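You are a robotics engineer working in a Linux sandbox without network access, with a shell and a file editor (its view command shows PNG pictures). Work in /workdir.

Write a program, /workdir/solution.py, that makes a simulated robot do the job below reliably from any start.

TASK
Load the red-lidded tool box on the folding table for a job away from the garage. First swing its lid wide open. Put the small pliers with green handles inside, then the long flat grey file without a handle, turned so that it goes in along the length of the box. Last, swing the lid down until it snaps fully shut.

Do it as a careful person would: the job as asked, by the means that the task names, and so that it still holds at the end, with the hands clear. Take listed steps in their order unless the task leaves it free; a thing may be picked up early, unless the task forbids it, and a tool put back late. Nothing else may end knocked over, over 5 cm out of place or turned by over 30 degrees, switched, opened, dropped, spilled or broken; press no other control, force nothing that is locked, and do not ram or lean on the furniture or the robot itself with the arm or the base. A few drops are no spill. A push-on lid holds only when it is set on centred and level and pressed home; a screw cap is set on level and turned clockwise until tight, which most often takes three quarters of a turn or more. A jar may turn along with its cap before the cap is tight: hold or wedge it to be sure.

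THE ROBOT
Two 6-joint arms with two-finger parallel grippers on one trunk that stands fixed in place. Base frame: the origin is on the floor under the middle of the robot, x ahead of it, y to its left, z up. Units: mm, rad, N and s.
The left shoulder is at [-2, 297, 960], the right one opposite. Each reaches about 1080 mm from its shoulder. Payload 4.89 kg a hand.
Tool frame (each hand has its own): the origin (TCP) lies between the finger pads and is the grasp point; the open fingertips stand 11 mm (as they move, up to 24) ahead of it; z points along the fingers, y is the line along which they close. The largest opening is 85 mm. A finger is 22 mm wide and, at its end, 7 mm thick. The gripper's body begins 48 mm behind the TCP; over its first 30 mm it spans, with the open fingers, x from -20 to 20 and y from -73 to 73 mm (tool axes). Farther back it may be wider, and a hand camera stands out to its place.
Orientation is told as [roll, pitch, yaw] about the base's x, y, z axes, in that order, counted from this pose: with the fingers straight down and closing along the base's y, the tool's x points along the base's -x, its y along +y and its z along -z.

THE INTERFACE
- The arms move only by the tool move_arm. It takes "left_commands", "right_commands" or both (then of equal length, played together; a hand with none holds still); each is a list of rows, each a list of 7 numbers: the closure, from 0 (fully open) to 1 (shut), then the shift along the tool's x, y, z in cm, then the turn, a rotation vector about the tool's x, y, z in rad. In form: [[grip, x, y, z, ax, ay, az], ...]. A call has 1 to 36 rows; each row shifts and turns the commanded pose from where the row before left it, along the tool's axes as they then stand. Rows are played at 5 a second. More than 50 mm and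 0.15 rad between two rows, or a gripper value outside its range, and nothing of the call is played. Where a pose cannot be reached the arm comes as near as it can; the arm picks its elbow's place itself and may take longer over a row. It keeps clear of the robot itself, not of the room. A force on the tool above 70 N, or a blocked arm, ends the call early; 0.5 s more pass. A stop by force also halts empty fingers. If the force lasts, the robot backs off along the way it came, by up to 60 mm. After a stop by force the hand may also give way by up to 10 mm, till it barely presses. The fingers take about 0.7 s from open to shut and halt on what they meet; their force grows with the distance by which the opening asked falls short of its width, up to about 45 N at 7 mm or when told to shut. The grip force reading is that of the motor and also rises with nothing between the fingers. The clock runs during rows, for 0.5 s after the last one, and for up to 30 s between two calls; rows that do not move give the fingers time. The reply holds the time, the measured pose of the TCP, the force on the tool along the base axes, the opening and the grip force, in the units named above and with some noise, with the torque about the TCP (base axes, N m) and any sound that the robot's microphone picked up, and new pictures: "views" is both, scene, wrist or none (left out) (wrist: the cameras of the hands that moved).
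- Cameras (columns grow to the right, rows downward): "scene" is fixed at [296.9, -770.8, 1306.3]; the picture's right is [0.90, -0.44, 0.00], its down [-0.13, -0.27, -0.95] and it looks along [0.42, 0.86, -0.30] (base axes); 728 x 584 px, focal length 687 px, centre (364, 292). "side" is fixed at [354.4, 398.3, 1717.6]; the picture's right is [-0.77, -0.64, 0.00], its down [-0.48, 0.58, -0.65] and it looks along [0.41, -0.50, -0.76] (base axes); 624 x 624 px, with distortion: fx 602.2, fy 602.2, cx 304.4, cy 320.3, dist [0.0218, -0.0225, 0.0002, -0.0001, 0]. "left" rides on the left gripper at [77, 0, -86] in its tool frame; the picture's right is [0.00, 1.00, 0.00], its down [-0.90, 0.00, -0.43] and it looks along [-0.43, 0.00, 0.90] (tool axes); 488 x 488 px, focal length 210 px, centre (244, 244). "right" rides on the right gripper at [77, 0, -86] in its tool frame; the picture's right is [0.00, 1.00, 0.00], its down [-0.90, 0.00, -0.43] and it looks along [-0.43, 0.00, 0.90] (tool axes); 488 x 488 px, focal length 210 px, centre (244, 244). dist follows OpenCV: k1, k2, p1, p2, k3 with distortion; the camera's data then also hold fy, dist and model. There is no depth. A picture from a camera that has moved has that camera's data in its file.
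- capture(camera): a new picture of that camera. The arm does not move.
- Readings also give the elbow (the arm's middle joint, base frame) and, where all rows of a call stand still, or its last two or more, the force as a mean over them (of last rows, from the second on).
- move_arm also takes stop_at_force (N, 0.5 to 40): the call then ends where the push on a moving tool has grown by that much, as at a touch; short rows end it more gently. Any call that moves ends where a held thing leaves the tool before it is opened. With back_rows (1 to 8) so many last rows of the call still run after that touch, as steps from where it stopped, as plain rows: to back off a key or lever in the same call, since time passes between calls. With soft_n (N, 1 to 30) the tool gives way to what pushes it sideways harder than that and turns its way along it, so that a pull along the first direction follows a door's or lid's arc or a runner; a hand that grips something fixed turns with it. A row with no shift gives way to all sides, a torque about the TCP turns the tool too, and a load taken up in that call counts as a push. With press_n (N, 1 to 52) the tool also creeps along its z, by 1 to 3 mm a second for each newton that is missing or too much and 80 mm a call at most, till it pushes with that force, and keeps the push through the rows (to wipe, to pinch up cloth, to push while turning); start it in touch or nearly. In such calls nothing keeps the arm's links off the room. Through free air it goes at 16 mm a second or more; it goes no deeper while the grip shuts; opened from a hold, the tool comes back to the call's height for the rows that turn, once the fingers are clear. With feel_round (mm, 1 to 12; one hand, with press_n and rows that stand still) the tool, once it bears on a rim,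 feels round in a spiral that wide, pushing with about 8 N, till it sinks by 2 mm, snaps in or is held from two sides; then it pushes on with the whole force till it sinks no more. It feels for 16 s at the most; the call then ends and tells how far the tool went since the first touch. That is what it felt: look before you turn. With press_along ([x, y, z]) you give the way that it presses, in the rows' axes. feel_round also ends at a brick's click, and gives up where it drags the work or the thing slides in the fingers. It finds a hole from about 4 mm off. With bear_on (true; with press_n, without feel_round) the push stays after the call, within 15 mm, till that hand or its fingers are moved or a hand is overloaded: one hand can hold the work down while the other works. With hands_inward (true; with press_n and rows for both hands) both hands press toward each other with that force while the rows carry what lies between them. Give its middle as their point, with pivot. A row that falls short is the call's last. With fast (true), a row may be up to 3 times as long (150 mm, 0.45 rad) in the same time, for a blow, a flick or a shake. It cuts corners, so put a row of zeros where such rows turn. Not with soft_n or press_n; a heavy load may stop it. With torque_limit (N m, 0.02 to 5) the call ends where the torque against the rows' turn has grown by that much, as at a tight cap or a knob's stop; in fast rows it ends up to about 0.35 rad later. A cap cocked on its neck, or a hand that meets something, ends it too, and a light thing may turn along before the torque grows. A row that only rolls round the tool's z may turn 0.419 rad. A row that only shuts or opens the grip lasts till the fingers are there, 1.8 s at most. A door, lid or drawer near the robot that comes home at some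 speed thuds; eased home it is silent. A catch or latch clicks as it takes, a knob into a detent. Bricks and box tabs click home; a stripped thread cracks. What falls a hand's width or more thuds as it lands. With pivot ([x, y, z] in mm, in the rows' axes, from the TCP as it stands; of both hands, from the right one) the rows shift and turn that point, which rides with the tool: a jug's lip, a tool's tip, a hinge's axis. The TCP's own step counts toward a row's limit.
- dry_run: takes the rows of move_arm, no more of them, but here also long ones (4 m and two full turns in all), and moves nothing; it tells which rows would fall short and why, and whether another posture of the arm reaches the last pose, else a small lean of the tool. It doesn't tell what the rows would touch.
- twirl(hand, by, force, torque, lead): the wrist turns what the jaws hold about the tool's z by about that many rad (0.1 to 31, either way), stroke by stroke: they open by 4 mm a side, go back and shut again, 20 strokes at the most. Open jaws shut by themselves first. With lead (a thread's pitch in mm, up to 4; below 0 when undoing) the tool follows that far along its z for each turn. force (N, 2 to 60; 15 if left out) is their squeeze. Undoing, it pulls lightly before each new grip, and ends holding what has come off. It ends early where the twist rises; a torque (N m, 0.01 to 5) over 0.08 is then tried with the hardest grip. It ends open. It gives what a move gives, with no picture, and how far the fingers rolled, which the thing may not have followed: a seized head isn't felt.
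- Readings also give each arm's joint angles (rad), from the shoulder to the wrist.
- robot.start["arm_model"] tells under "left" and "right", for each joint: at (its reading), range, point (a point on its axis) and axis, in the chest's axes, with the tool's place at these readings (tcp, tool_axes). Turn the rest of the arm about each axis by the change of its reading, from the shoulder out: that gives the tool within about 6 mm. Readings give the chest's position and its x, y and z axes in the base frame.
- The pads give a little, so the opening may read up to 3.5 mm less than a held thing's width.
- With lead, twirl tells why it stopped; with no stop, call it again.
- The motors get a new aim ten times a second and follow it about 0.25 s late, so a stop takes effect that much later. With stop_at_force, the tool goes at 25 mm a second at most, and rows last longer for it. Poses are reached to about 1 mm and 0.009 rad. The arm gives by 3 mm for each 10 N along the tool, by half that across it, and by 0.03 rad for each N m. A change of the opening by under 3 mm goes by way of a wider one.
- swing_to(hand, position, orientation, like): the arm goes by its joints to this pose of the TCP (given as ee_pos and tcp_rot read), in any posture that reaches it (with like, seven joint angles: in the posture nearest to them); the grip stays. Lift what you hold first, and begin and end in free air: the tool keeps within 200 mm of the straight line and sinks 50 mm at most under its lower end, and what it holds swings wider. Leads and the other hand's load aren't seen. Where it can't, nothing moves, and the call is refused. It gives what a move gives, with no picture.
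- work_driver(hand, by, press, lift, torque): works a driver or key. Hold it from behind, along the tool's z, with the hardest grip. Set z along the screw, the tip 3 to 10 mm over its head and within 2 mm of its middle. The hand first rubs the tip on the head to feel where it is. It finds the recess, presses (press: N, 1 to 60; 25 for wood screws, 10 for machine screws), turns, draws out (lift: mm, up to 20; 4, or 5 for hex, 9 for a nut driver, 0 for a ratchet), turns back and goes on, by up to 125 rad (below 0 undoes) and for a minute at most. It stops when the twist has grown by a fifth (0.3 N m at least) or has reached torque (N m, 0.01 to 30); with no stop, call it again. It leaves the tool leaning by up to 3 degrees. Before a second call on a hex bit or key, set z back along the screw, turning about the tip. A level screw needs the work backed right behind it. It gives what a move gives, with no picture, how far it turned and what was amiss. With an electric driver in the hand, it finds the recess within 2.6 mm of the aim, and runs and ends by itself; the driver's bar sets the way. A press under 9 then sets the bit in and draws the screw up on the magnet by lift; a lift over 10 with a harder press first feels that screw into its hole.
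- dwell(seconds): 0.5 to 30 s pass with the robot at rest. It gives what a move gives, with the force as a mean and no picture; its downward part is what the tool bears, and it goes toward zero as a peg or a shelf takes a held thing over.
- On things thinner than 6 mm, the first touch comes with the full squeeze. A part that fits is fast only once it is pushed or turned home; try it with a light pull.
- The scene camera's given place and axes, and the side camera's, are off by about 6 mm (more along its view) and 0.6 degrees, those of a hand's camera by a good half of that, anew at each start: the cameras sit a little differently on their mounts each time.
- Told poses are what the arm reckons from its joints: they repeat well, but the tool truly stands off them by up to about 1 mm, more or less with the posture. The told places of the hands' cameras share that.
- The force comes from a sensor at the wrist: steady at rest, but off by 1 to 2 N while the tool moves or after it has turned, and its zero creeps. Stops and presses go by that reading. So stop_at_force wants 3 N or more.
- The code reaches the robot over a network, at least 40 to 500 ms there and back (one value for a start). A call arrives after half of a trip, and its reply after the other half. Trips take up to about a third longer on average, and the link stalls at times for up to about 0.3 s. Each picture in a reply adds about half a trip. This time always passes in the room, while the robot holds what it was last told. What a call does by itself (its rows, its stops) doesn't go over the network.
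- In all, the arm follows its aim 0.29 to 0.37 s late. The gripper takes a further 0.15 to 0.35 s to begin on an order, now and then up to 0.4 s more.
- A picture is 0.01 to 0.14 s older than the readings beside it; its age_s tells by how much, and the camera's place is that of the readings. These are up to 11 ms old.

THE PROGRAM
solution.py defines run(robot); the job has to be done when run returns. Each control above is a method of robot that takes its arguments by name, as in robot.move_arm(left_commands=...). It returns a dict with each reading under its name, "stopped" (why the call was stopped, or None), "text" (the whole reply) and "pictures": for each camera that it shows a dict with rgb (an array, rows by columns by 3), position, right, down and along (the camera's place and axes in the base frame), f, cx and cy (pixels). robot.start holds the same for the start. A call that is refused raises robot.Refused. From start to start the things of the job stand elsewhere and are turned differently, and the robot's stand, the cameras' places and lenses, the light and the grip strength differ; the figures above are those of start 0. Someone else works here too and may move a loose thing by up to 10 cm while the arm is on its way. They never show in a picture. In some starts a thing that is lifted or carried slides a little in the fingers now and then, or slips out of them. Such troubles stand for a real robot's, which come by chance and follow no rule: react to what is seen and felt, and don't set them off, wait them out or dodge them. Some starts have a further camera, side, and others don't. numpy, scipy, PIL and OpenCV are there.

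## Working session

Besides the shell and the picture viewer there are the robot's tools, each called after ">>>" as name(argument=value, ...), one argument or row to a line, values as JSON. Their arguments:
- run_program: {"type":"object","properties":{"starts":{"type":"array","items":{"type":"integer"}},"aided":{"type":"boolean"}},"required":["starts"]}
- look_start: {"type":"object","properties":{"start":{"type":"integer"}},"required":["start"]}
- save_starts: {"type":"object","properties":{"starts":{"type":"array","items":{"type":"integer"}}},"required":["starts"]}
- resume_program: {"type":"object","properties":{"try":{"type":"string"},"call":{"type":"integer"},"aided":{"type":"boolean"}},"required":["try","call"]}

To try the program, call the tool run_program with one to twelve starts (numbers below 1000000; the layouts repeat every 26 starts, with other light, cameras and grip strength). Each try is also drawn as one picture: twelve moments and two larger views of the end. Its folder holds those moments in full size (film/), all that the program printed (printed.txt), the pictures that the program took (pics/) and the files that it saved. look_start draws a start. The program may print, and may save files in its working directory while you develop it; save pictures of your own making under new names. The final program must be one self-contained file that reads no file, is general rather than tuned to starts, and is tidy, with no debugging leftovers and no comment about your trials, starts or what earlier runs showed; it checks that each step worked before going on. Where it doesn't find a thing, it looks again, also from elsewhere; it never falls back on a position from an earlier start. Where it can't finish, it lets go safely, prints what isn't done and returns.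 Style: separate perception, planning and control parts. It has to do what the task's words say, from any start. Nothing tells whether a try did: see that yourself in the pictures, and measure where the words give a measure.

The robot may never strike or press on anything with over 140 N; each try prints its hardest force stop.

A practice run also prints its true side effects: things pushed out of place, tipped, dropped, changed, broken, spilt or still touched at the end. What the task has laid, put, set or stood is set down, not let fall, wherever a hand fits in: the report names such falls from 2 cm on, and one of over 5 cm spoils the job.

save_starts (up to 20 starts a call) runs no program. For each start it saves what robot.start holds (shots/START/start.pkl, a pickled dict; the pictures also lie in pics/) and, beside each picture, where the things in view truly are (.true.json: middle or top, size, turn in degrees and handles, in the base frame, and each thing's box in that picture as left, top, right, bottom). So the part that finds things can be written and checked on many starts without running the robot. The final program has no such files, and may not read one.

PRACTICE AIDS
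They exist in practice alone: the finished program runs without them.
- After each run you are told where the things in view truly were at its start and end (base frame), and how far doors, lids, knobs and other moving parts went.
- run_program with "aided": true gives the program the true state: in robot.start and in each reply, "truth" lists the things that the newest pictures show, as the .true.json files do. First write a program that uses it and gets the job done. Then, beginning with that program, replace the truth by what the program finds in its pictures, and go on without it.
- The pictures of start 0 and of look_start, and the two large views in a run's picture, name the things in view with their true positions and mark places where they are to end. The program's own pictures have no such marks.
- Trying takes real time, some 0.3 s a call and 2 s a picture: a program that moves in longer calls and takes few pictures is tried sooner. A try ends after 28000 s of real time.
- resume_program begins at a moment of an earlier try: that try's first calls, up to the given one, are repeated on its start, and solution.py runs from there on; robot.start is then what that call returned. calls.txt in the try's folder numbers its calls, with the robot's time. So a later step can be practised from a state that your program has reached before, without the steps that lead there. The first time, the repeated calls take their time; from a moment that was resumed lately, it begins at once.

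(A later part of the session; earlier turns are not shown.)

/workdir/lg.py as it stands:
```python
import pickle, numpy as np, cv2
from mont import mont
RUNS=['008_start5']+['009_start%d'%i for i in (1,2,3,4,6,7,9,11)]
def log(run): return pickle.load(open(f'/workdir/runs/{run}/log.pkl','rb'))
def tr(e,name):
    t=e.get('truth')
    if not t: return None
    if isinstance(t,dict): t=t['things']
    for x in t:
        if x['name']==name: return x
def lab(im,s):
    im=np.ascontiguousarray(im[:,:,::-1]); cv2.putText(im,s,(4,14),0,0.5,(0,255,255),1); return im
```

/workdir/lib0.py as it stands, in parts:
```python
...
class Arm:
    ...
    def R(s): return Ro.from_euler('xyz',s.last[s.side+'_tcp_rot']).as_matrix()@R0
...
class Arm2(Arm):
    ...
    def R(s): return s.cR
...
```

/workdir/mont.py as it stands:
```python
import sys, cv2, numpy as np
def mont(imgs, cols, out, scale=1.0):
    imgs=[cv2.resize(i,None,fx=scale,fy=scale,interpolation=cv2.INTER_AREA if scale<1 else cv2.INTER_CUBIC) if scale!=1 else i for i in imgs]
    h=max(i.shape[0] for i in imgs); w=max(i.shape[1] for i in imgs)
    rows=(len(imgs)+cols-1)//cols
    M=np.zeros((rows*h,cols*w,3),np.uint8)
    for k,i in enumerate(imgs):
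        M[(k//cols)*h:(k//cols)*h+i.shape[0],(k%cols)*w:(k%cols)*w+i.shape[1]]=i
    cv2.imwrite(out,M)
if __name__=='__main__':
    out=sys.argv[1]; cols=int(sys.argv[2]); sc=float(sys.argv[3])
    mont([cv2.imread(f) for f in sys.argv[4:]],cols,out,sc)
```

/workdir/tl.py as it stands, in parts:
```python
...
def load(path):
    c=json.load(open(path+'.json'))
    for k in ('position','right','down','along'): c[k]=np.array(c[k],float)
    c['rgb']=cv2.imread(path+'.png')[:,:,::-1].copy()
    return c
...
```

View /workdir/v/a.png

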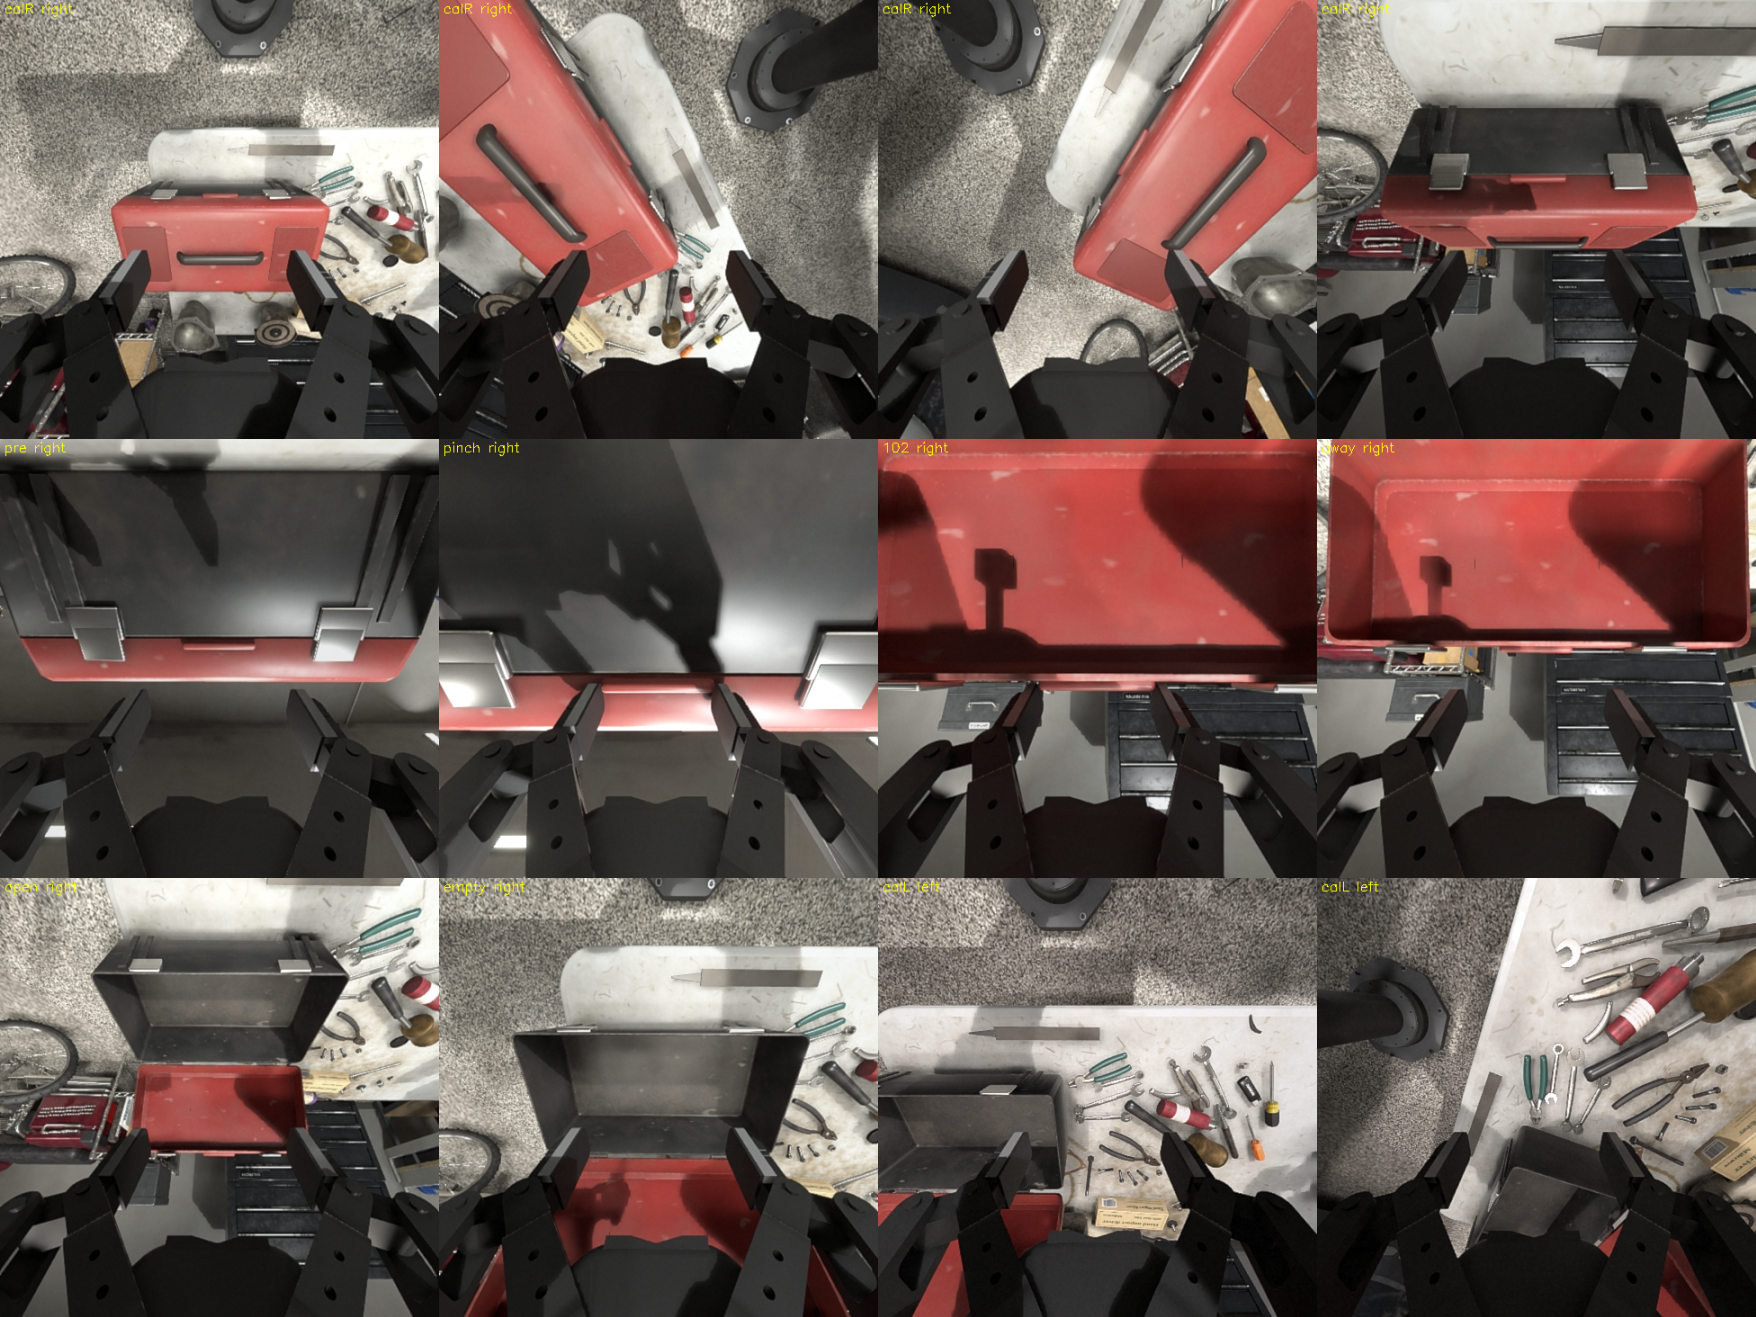

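View /workdir/v/b.png

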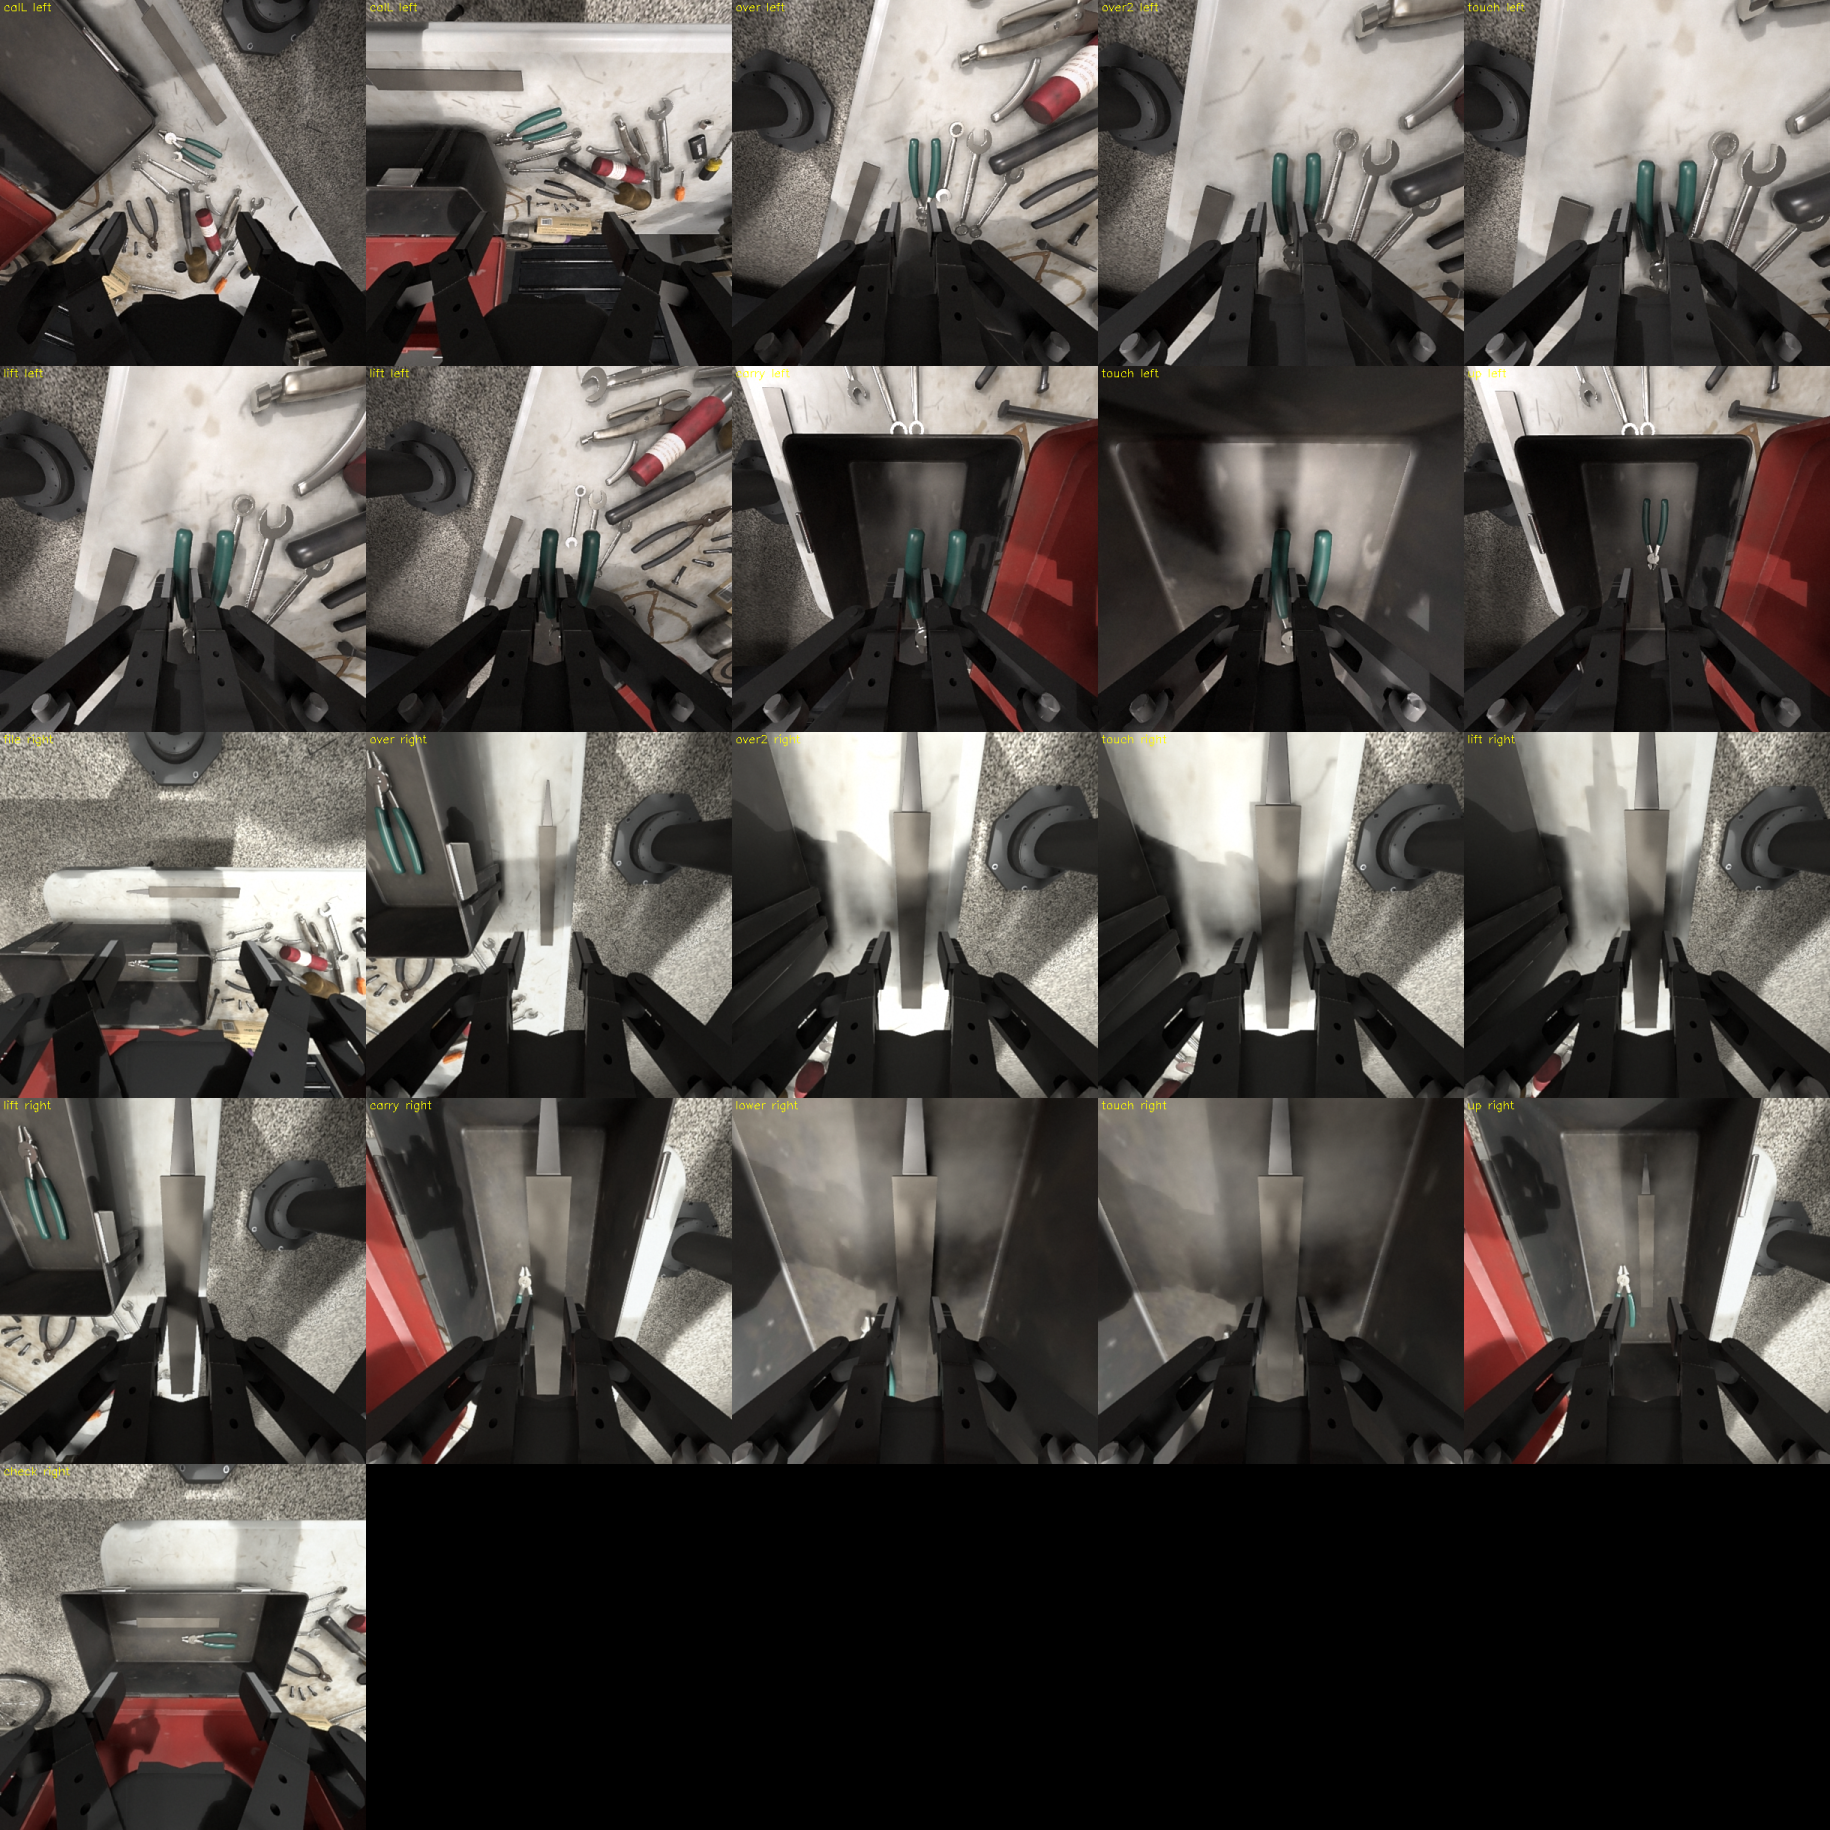

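```bash
cd /workdir && cat > c1.py <<'E'
from lg import *
import time, itertools
from scipy.spatial.transform import Rotation as Ro
from scipy.optimize import least_squares
class View:
    def __init__(s,p,fix=None):
        s.rgb=p['rgb']; s.o=np.array(p['position'],float); A=np.stack([p['right'],p['down'],p['along']],1)
        s.A=Ro.from_matrix(A).as_matrix(); s.f=p['f']; s.c=np.array([p['cx'],p['cy']])
        if fix is not None:
            s.o=s.o+s.A@fix[:3]; s.A=s.A@Ro.from_rotvec(fix[3:6]).as_matrix()
    def proj(s,P):
        d=(np.asarray(P,float)-s.o)@s.A
        return d[...,:2]/d[...,2:]*s.f+s.c-0.5
    def rays(s,uv):
        n=(np.asarray(uv)+0.5-s.c)/s.f
        return np.concatenate([n,np.ones(n.shape[:-1]+(1,))],-1)
def feats(v,up=2):
    g=cv2.cvtColor(v.rgb,cv2.COLOR_RGB2GRAY)
    m=np.zeros(g.shape,np.uint8); m[:272]=255; m[272:335,190:298]=255
    sift=cv2.SIFT_create(3000,contrastThreshold=0.02,enable_precise_upscale=True)
    k,d=sift.detectAndCompute(g,m)
    d=np.sqrt(d/d.sum(1,keepdims=True))
    return np.array([x.pt for x in k]),d
def epi(a,b,ra,rb,fix,da=None,db=None):
    Rf=Ro.from_rotvec(fix[3:6]).as_matrix()
    Aa=a.A@Rf; Ab=b.A@Rf
    t=(b.o+b.A@fix[:3])-(a.o+a.A@fix[:3])
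    if da is not None:
        t=t+db[:3]-da[:3]; Aa=Ro.from_rotvec(da[3:]).as_matrix()@Aa; Ab=Ro.from_rotvec(db[3:]).as_matrix()@Ab
    wa=ra@Aa.T; wb=rb@Ab.T
    na=np.cross(t,wb); nb=np.cross(t,wa)
    e=(wa*na).sum(-1)
    return a.f*e/np.sqrt(((na@Aa)[...,:2]**2).sum(-1)+((nb@Ab)[...,:2]**2).sum(-1))
def calib(V,verbose=True,perview=True):
    F=[feats(v) for v in V]; M=[]
    for i,j in itertools.combinations(range(len(V)),2):
        m=cv2.BFMatcher().knnMatch(F[i][1],F[j][1],2)
        m=np.array([(x.queryIdx,x.trainIdx) for x,y in m if x.distance<0.8*y.distance])
        ra=V[i].rays(F[i][0][m[:,0]]); rb=V[j].rays(F[j][0][m[:,1]])
        k=abs(epi(V[i],V[j],ra,rb,np.zeros(6)))<6
        M.append((i,j,ra[k],rb[k]))
    n=len(V)
    def res(x,sc):
        d=x[6:].reshape(-1,6)
        r=np.concatenate([epi(V[i],V[j],a,b,x[:6],d[i],d[j]) for i,j,a,b in M])
        r=np.sign(r)*sc*np.sqrt(np.log1p((r/sc)**2))/0.4
        return np.concatenate([r,x[:3]/3.5,x[3:6]/0.006,(d[:,:3]/(0.4 if perview else 0.01)).ravel(),(d[:,3:]/(0.0007 if perview else 1e-5)).ravel()])
    x=np.zeros(6+6*n)
    for sc in (2,0.5):
        s=least_squares(res,x,args=(sc,),x_scale=np.tile([1,1,1,.003,.003,.003],n+1)); x=s.x
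    sd=np.sqrt(np.diag(np.linalg.inv(s.jac.T@s.jac)))
    d=x[6:].reshape(-1,6)
    r=np.concatenate([epi(V[i],V[j],a,b,x[:6],d[i],d[j]) for i,j,a,b in M])
    if verbose: print([len(m[2]) for m in M],'t',np.round(x[:3],1),'w',np.round(x[3:6]*1e3,1),'sd',np.round(sd[:3],1),np.round(sd[3:6]*1e3,1),'med',round(np.median(abs(r)),2),'inl',round((abs(r)<1).mean(),2))
    return x[:6]
if __name__=='__main__':
    out={}
    for run in RUNS:
        L=log(run)
        for tag,side in (('calR','right'),('calL','left')):
            V=[View(e['pictures'][side]) for e in L if e['tag']==tag]
            t=time.time(); print(run,side,end=' '); out[run,side]=calib(V)
            if side=='right':
                V=[View(e['pictures'][side]) for e in L if e['tag'] in('open','empty','file','check')]
                if len(V)>2: print('      other',end=' '); calib(V)
        print(time.time()-t)
    pickle.dump(out,open('cal.pkl','wb'))
E
python3 c1.py
```

```text
008_start5 right [222, 206, 7, 99, 0, 4] t [ 1.4 -1.8  4.1] w [ 4.2 -7.2  9.9] sd [0.4 0.7 1.4] [0.7 1.3 2.5] med 0.11 inl 0.95
      other [28, 43, 796] t [ 0.   1.8 -3.9] w [-0.4 -0.8 -0.9] sd [3.5 1.3 1.3] [4.  2.  1.7] med 0.04 inl 0.99
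008_start5 left [99, 99, 25, 32, 15, 20] t [-0.2 -3.4  5.4] w [-0.4 -0.2 -0.7] sd [0.6 1.1 1.9] [1.6 1.8 3.5] med 0.16 inl 0.86
1.2322595119476318
009_start1 right [168, 133, 8, 86, 7, 6] t [-0.2  2.5  1.9] w [-1.4 -1.1 -0.4] sd [0.3 0.8 1.6] [0.7 1.5 3. ] med 0.16 inl 0.93
      other [56, 13, 45, 489, 947, 497] t [0.  0.5 3.9] w [-2.7  0.1 -2.5] sd [3.5 1.2 1.1] [3.6 1.9 1.5] med 0.05 inl 0.99
009_start1 left [108, 118, 39, 39, 19, 9] t [ 0.3 -1.8 -1.3] w [ 4.   3.8 -0.9] sd [0.6 1.  1.8] [1.6 1.8 3.5] med 0.15 inl 0.9
1.4114985466003418
009_start2 right [148, 127, 5, 78, 2, 2] t [0.  0.3 2.2] w [-4.5  1.8  2.2] sd [0.3 1.  2. ] [0.7 1.3 2.4] med 0.15 inl 0.9
      other [37, 8, 35, 382, 853, 380] t [0.  2.1 1.1] w [-2.6 -0.5  1. ] sd [3.5 1.7 1.2] [3.8 2.1 1.7] med 0.06 inl 0.98
009_start2 left [71, 91, 43, 39, 12, 11] t [ 4.4 -3.2  2.9] w [-3.7 -3.8  0.5] sd [0.6 1.1 2. ] [1.7 1.9 3.6] med 0.19 inl 0.84
1.3073320388793945
009_start3 right [92, 68, 3, 55, 2, 1] t [-0.2  3.1 -0.5] w [-2.9 -0.1  3.2] sd [0.3 1.  2.1] [0.8 1.6 3.2] med 0.2 inl 0.88
      other [32, 9, 26, 338, 551, 304] t [-0.   2.5  1.6] w [-4.7  0.3 -2.6] sd [3.5 1.  1.3] [3.2 2.3 1.8] med 0.06 inl 0.98
009_start3 left [263, 237, 47, 87, 25, 24] t [-3.4 -2.9  6.4] w [-5.3  5.3  1.4] sd [0.6 0.8 1.7] [1.3 1.8 3.3] med 0.11 inl 0.94
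2.193415403366089
009_start4 right [106, 71, 7, 50, 5, 2] t [ 0.3 -1.7 -1.8] w [-3.  -3.3 -2.5] sd [0.3 0.8 1.8] [0.8 1.6 3.1] med 0.17 inl 0.88
      other [32, 5, 21, 237, 546, 246] t [ 0.  -2.7 -1.2] w [-4.  -5.1 -3.8] sd [3.5 1.6 1.3] [4.  2.3 1.7] med 0.05 inl 0.98
009_start4 left [82, 100, 33, 47, 13, 11] t [-0.2  0.3 -0.8] w [3.  2.6 3. ] sd [0.6 1.1 2. ] [1.6 1.8 3.6] med 0.16 inl 0.88
1.7805867195129395
009_start6 right [122, 101, 5, 92, 5, 7] t [-0.2 -1.3  0.5] w [-1.   2.  -1.4] sd [0.3 0.9 1.9] [0.7 1.2 2.1] med 0.16 inl 0.91
      other [45, 26, 33, 491, 745, 489] t [ 0.  -2.4 -1.2] w [ 0.1  2.5 -1.9] sd [3.5 1.  1.2] [3.6 1.9 1.7] med 0.06 inl 0.97
009_start6 left [234, 260, 51, 90, 22, 22] t [-2.5 -0.8  4.8] w [ 0.3  6.3 -1.5] sd [0.6 0.9 1.7] [1.3 1.6 3. ] med 0.11 inl 0.95
1.9151997566223145
009_start7 right [118, 98, 7, 67, 11, 7] t [-0.2 -2.6 -2. ] w [ 2. -2. -4.] sd [0.3 0.8 1.7] [0.7 1.6 3.2] med 0.21 inl 0.82
      other [41, 5, 33, 249, 642, 240] t [-0.1 -0.8 -3.2] w [-0.7  1.3  1.3] sd [3.5 1.4 1.3] [4.6 2.1 1.4] med 0.07 inl 0.98
009_start7 left [154, 195, 50, 76, 24, 21] t [ 2.5 -0.4 -5. ] w [-2.5  3.5 -2.2] sd [0.6 0.9 1.7] [1.4 1.7 3.1] med 0.12 inl 0.91
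1.791456937789917
009_start9 right [144, 117, 3, 83, 2, 4] t [-0.2 -1.5  1.7] w [ 7.4 -1.5 -5.9] sd [0.3 1.  2.3] [0.7 1.6 3.3] med 0.16 inl 0.94
      other [54, 3, 34, 437, 931, 438] t [-0.  -3.   2.7] w [ 0.8 -0.9  2.2] sd [3.5 1.4 1.2] [4.  2.1 1.6] med 0.05 inl 0.99
009_start9 left [117, 125, 47, 59, 20, 13] t [-2.   1.3  5.6] w [-7.4  1.1  1.9] sd [0.6 0.8 1.6] [1.3 1.7 3.1] med 0.15 inl 0.9
1.0717713832855225
009_start11 right [142, 103, 10, 104, 0, 2] t [-0.1 -0.8 -6.5] w [ 1.6 -1.1  2.7] sd [0.3 0.8 1.6] [0.8 1.2 2.3] med 0.17 inl 0.92
      other [34, 15, 32, 414, 735, 413] t [ 0.  -1.4 -6.7] w [ 1.1 -0.4  3.6] sd [3.5 2.  1.4] [3.5 2.3 1.8] med 0.06 inl 0.98
009_start11 left [71, 69, 38, 33, 18, 5] t [-0.6  2.7  0.6] w [ 1.1 -3.7 -0.3] sd [0.6 1.2 2. ] [1.7 1.8 3.5] med 0.16 inl 0.87
0.9227297306060791
```

```bash
cd /workdir && cat > c2.py <<'E'
from c1 import *
cal=pickle.load(open('cal.pkl','rb'))
R0=np.diag([-1.,1,-1])
ims=[]
for run in RUNS[:6]:
    L=log(run)
    for tag,side in (('calR','right'),('calL','left')):
        E=[e for e in L if e['tag']==tag]
        mx=np.max([e['pictures'][side]['rgb'] for e in E],0)
        e=E[0]; v=View(e['pictures'][side],cal[run,side]); R=Ro.from_euler('xyz',e[side+'_tcp_rot']).as_matrix()@R0; p=np.array(e[side+'_ee_pos'])
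        w=e[side+'_opening']
        S=5; parts=[]
        for x0,sg in ((105,-1),(303,1)):
            y0=265
            im=cv2.resize(mx[y0:y0+110,x0:x0+80,::-1],None,fx=S,fy=S,interpolation=cv2.INTER_CUBIC); im=(255*(im/255.)**0.6).astype(np.uint8)
            for x in (-11,11):
                for y in (0,7):
                    for z in (11,-26):
                        uv=(v.proj(p+R@[x,sg*(w/2+y),z])-[x0,y0]+0.5)*S
                        cv2.circle(im,tuple(int(t) for t in uv),3,(0,255,0),1)
            parts.append(im)
        ims.append(np.hstack(parts))
mont(ims,4,'v/a.png',0.6)
E
python3 c2.py
```

```text
(no output)
```

View /workdir/v/a.png

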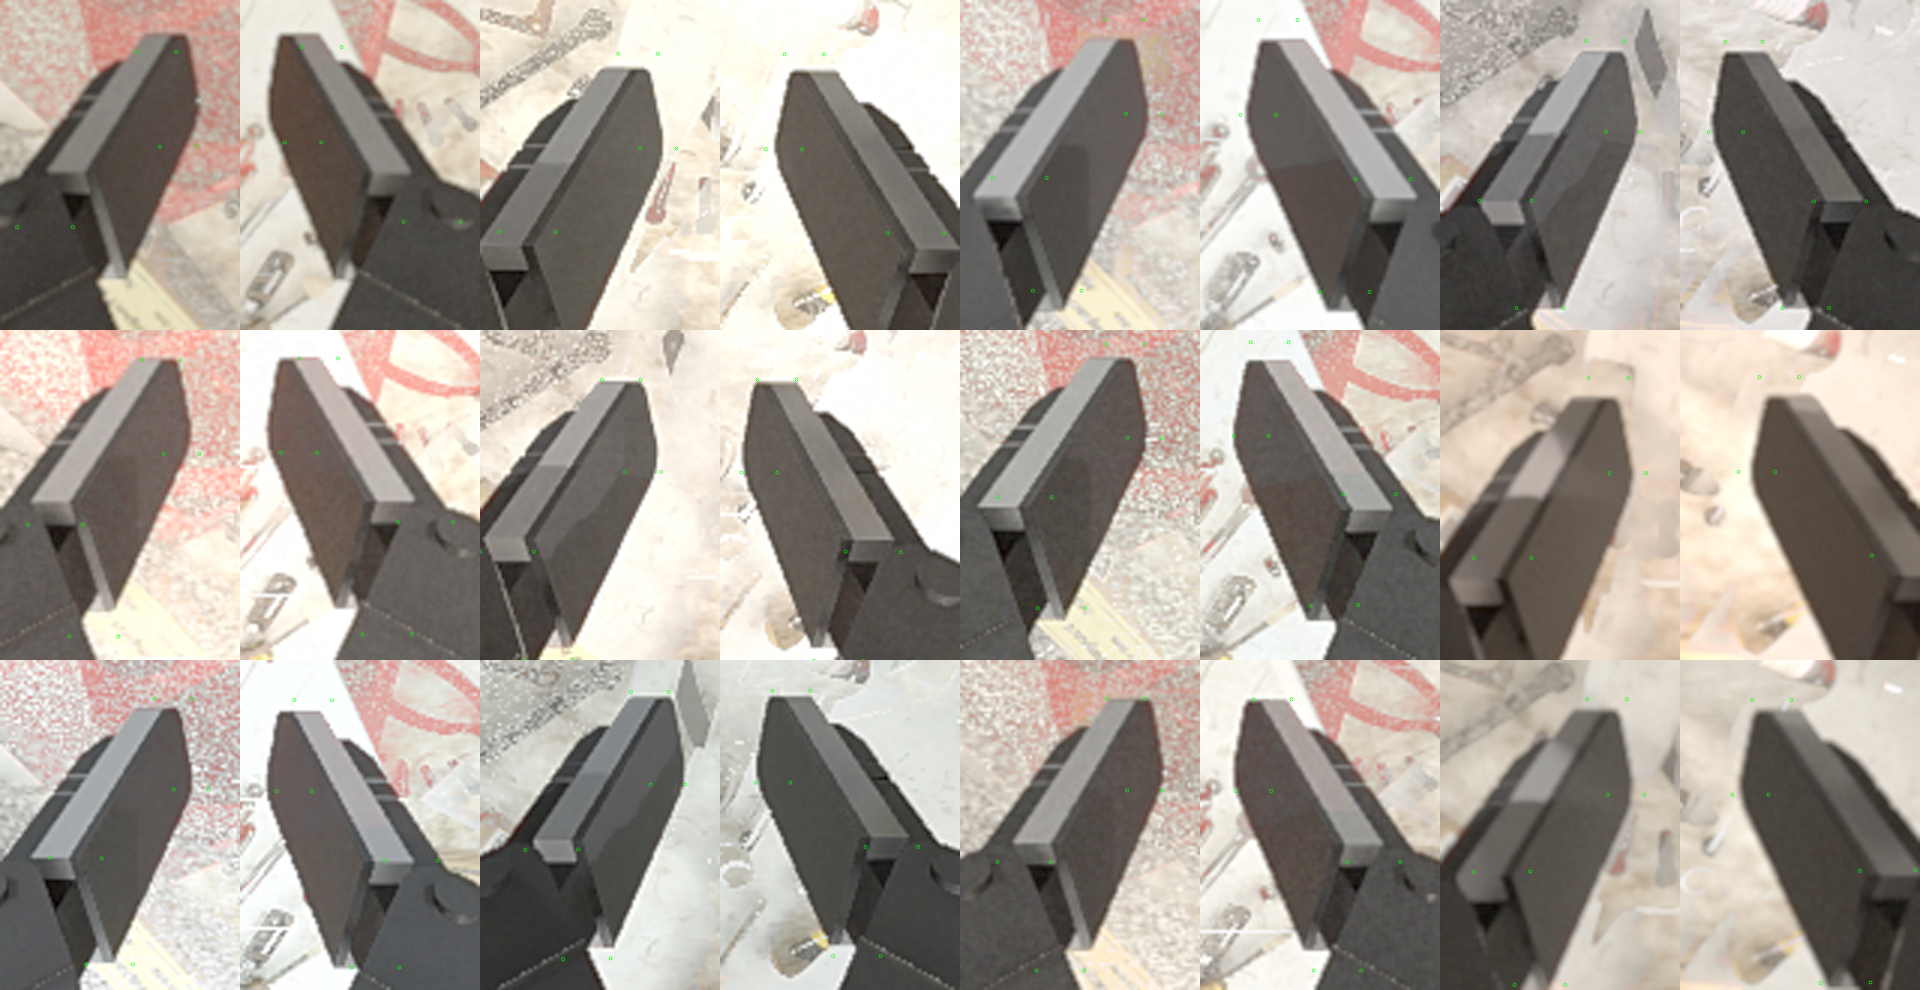

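```bash
mkdir -p /workdir/src && cd /workdir && cat > c3.py <<'E'
from c1 import *
cal=pickle.load(open('cal.pkl','rb'))
R0=np.diag([-1.,1,-1])
def tipz(w):
    s=0.656-(85-w)/2/57.15
    return 11+57.15*(np.sqrt(1-s*s)-0.755)*13/13.8
def samp(im,uv): return cv2.remap(im,uv[...,0].astype(np.float32),uv[...,1].astype(np.float32),cv2.INTER_CUBIC,borderMode=cv2.BORDER_REPLICATE)
def fall(im,px,n,reach):
    st=np.arange(-reach-1,reach+1.01,0.25)
    pr=samp(im,px[:,None]+st[None,:,None]*n[:,None])
    f=pr[:,:-8]-pr[:,8:]; st=st[4:-4]
    b=f.argmax(1); top=f.max(1)
    w=np.clip(f-0.6*top[:,None],0,None)*(abs(st[None]-st[b][:,None])<2)
    return (w*st).sum(1)/(w.sum(1)+1e-9),top
def model(w,m):
    hx,dz,dy,th=m
    z=tipz(w)+dz; y=w/2+dy
    E=[((hx,y+2,z),(hx,y+th-2,z),(0,0,1),5),((hx-4,y,z),(-hx+4,y,z),(0,-1,0),8),((-hx,y,z-5),(-hx,y,z-30),(0,-1,0),12),((hx,y+th,z-1.5),(hx,y+th,z-5),(0,1,0),3)]
    P=[];T=[];O=[];I=[]
    for s in (-1,1):
        for k,(a,b,o,n) in enumerate(E):
            a=np.array(a)*[1,s,1]; b=np.array(b)*[1,s,1]
            P+=list(np.linspace(a,b,n)); T+=[(b-a)/np.linalg.norm(b-a)]*n; O+=[np.array(o)*[1,s,1]]*n; I+=[k]*n
    return np.array(P),np.array(T),np.array(O),np.array(I)
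def fit(E,side,m,show=None):
    mx=np.max([cv2.cvtColor(e['pictures'][side]['rgb'],cv2.COLOR_RGB2GRAY) for e in E],0).astype(np.float32)
    im=-mx
    e=E[0]; pic=e['pictures'][side]; R=Ro.from_euler('xyz',e[side+'_tcp_rot']).as_matrix()@R0; p=np.array(e[side+'_ee_pos'])
    P,T,O,I=model(e[side+'_opening'],m); P=p+P@R.T; T=T@R.T; O=O@R.T
    x=np.zeros(6); sp=np.array([2,2,3,.0035,.0035,.0035])
    for reach in (12,5,2.5,2):
        v=View(pic,x); px=v.proj(P); t=v.proj(P+T)-px; n=t[:,::-1]*[1,-1]; n/=np.linalg.norm(n,axis=1,keepdims=True); n*=np.sign(((v.proj(P+O)-px)*n).sum(1))[:,None]
        off,top=fall(im,px,n,reach); tg=(px*n).sum(1)+off; k=top>15
        def res(x):
            r=((View(pic,x).proj(P)*n).sum(1)-tg)[k]; sc=reach/4
            return np.r_[np.sign(r)*sc*np.sqrt(np.log1p((r/sc)**2))/0.5,x/sp]
        x=least_squares(res,x,x_scale=sp).x
    r=(View(pic,x).proj(P)*n).sum(1)-tg
    return x,[np.median(r[I==i]) for i in range(4)],(abs(r)<0.7).mean()
if __name__=='__main__':
    out={}
    D=[(run,side,[e for e in log(run) if e['tag']==tag]) for run in RUNS for tag,side in (('calR','right'),('calL','left'))]
    for m in ([11,0,0,7],):
        X=[];Rr=[]
        for run,side,E in D:
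            x,r,q=fit(E,side,m); X.append(x-cal[run,side]); Rr.append(r); out[run,side]=x
            print(run,side,np.round(x[:3],1),np.round(x[3:]*1e3,1),np.round(r,2),round(q,2),' sift',np.round(cal[run,side][:3],1),np.round(cal[run,side][3:]*1e3,1))
        print(m,np.round(np.mean(X,0),4),np.round(np.std(X,0),4),np.mean(Rr,0), np.mean(list(out.values()),0))
    pickle.dump(out,open('cal2.pkl','wb'))
E
python3 c3.py
```

```text
008_start5 right [ 1.4  1.7 -3.4] [ 0.4 -0.2 -2.9] [ 1.29 -0.07  0.12  1.46] 0.79  sift [ 1.4 -1.8  4.1] [ 4.2 -7.2  9.9]
008_start5 left [ 0.2 -2.8  9.4] [ 2.2 -1.4 -2.2] [ 0.95 -0.04  0.1   1.46] 0.73  sift [-0.2 -3.4  5.4] [-0.4 -0.2 -0.7]
009_start1 right [0.3 2.  5.1] [-0.3 -0.1 -1.8] [2.34 0.03 0.02 1.24] 0.73  sift [-0.2  2.5  1.9] [-1.4 -1.1 -0.4]
009_start1 left [ 0.8 -1.6 -0.9] [1.2 0.8 1.5] [-1.13  0.02  0.04  1.53] 0.73  sift [ 0.3 -1.8 -1.3] [ 4.   3.8 -0.9]
009_start2 right [ 2.3  2.3 -1.4] [-0.1  0.7 -0.3] [ 2.22 -0.09  0.16  1.11] 0.71  sift [0.  0.3 2.2] [-4.5  1.8  2.2]
009_start2 left [ 3.8 -1.1  1.9] [ 1.6  0.4 -3. ] [ 2.45 -0.04  0.12  1.12] 0.71  sift [ 4.4 -3.2  2.9] [-3.7 -3.8  0.5]
009_start3 right [1.2 3.  1.7] [-0.  -1.  -3.2] [-0.52  0.01  0.02  1.09] 0.82  sift [-0.2  3.1 -0.5] [-2.9 -0.1  3.2]
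009_start3 left [-2.4 -2.2 10.9] [1.3 0.3 4.3] [2.44 0.05 0.06 1.74] 0.7  sift [-3.4 -2.9  6.4] [-5.3  5.3  1.4]
009_start4 right [ 2.7 -1.1 -2. ] [ 1.7 -1.7 -4.9] [ 1.99 -0.14  0.19  0.95] 0.75  sift [ 0.3 -1.7 -1.8] [-3.  -3.3 -2.5]
009_start4 left [ 0.  1. -2.] [1.3 0.6 2.3] [ 2.21 -0.11  0.17  1.19] 0.71  sift [-0.2  0.3 -0.8] [3.  2.6 3. ]
009_start6 right [ 0.2  0.2 -2.6] [ 1.4 -0.6 -2.2] [ 2.24 -0.19  0.25  0.9 ] 0.73  sift [-0.2 -1.3  0.5] [-1.   2.  -1.4]
009_start6 left [-1.1  0.4  8.1] [ 0.9 -0.   1.1] [-0.43  0.    0.07  1.74] 0.73  sift [-2.5 -0.8  4.8] [ 0.3  6.3 -1.5]
009_start7 right [-3.6 -2.6 -2.9] [ 2.4 -1.1  1.2] [ 2.18 -0.11  0.15  1.43] 0.7  sift [-0.2 -2.6 -2. ] [ 2. -2. -4.]
009_start7 left [ 2.8 -0.1 -5.9] [ 1.4  1.  -1.4] [ 2.17 -0.16  0.18  1.33] 0.71  sift [ 2.5 -0.4 -5. ] [-2.5  3.5 -2.2]
009_start9 right [-1.8 -2.5  4.8] [ 2.2 -1.1  0.2] [-1.27 -0.03  0.06  1.3 ] 0.77  sift [-0.2 -1.5  1.7] [ 7.4 -1.5 -5.9]
009_start9 left [-1.3  2.3  9. ] [-0.8 -0.5  2.2] [0.98 0.05 0.04 1.57] 0.75  sift [-2.   1.3  5.6] [-7.4  1.1  1.9]
009_start11 right [ 0.3 -1.3 -6.8] [ 1.3  0.3 -0.1] [ 2.06 -0.1   0.22  1.13] 0.75  sift [-0.1 -0.8 -6.5] [ 1.6 -1.1  2.7]
009_start11 left [-1.   2.3  0.1] [ 0.9 -1.5 -1. ] [ 2.09 -0.1   0.19  1.13] 0.7  sift [-0.6  2.7  0.6] [ 1.1 -3.7 -0.3]
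[11, 0, 0, 7] [ 3.426e-01  6.499e-01  2.596e-01  1.500e-03 -4.000e-04 -8.000e-04] [1.2897 1.0811 3.0338 0.0034 0.0031 0.0042] [ 1.34869833 -0.05704143  0.11898921  1.30263439] [ 2.79986546e-01 -6.08202124e-03  1.27704046e+00  1.04988259e-03
 -2.99819060e-04 -5.54878257e-04]
```

```bash
cd /workdir && cat > c4.py <<'E'
from c3 import *
cal2=pickle.load(open('cal2.pkl','rb'))
ims=[]
for run,side,tag in [('009_start1','right','calR'),('009_start1','left','calL'),('009_start9','right','calR'),('009_start2','left','calL')]:
    E=[e for e in log(run) if e['tag']==tag]
    mx=np.max([e['pictures'][side]['rgb'] for e in E],0)
    e=E[0]; v=View(e['pictures'][side],cal2[run,side]); R=Ro.from_euler('xyz',e[side+'_tcp_rot']).as_matrix()@R0; p=np.array(e[side+'_ee_pos'])
    P,T,O,I=model(e[side+'_opening'],[11,0,0,7]); S=10; x0,y0=125,268
    im=cv2.resize(mx[y0:y0+90,x0:x0+48,::-1],None,fx=S,fy=S,interpolation=cv2.INTER_CUBIC); im=(255*(im/255.)**0.7).astype(np.uint8)
    for uv in (v.proj(p+P@R.T)-[x0,y0]+0.5)*S: cv2.circle(im,tuple(int(t) for t in uv),3,(0,200,0),-1)
    ims.append(im)
mont(ims,4,'v/a.png',1)
E
python3 c4.py
```

```text
(no output)
```

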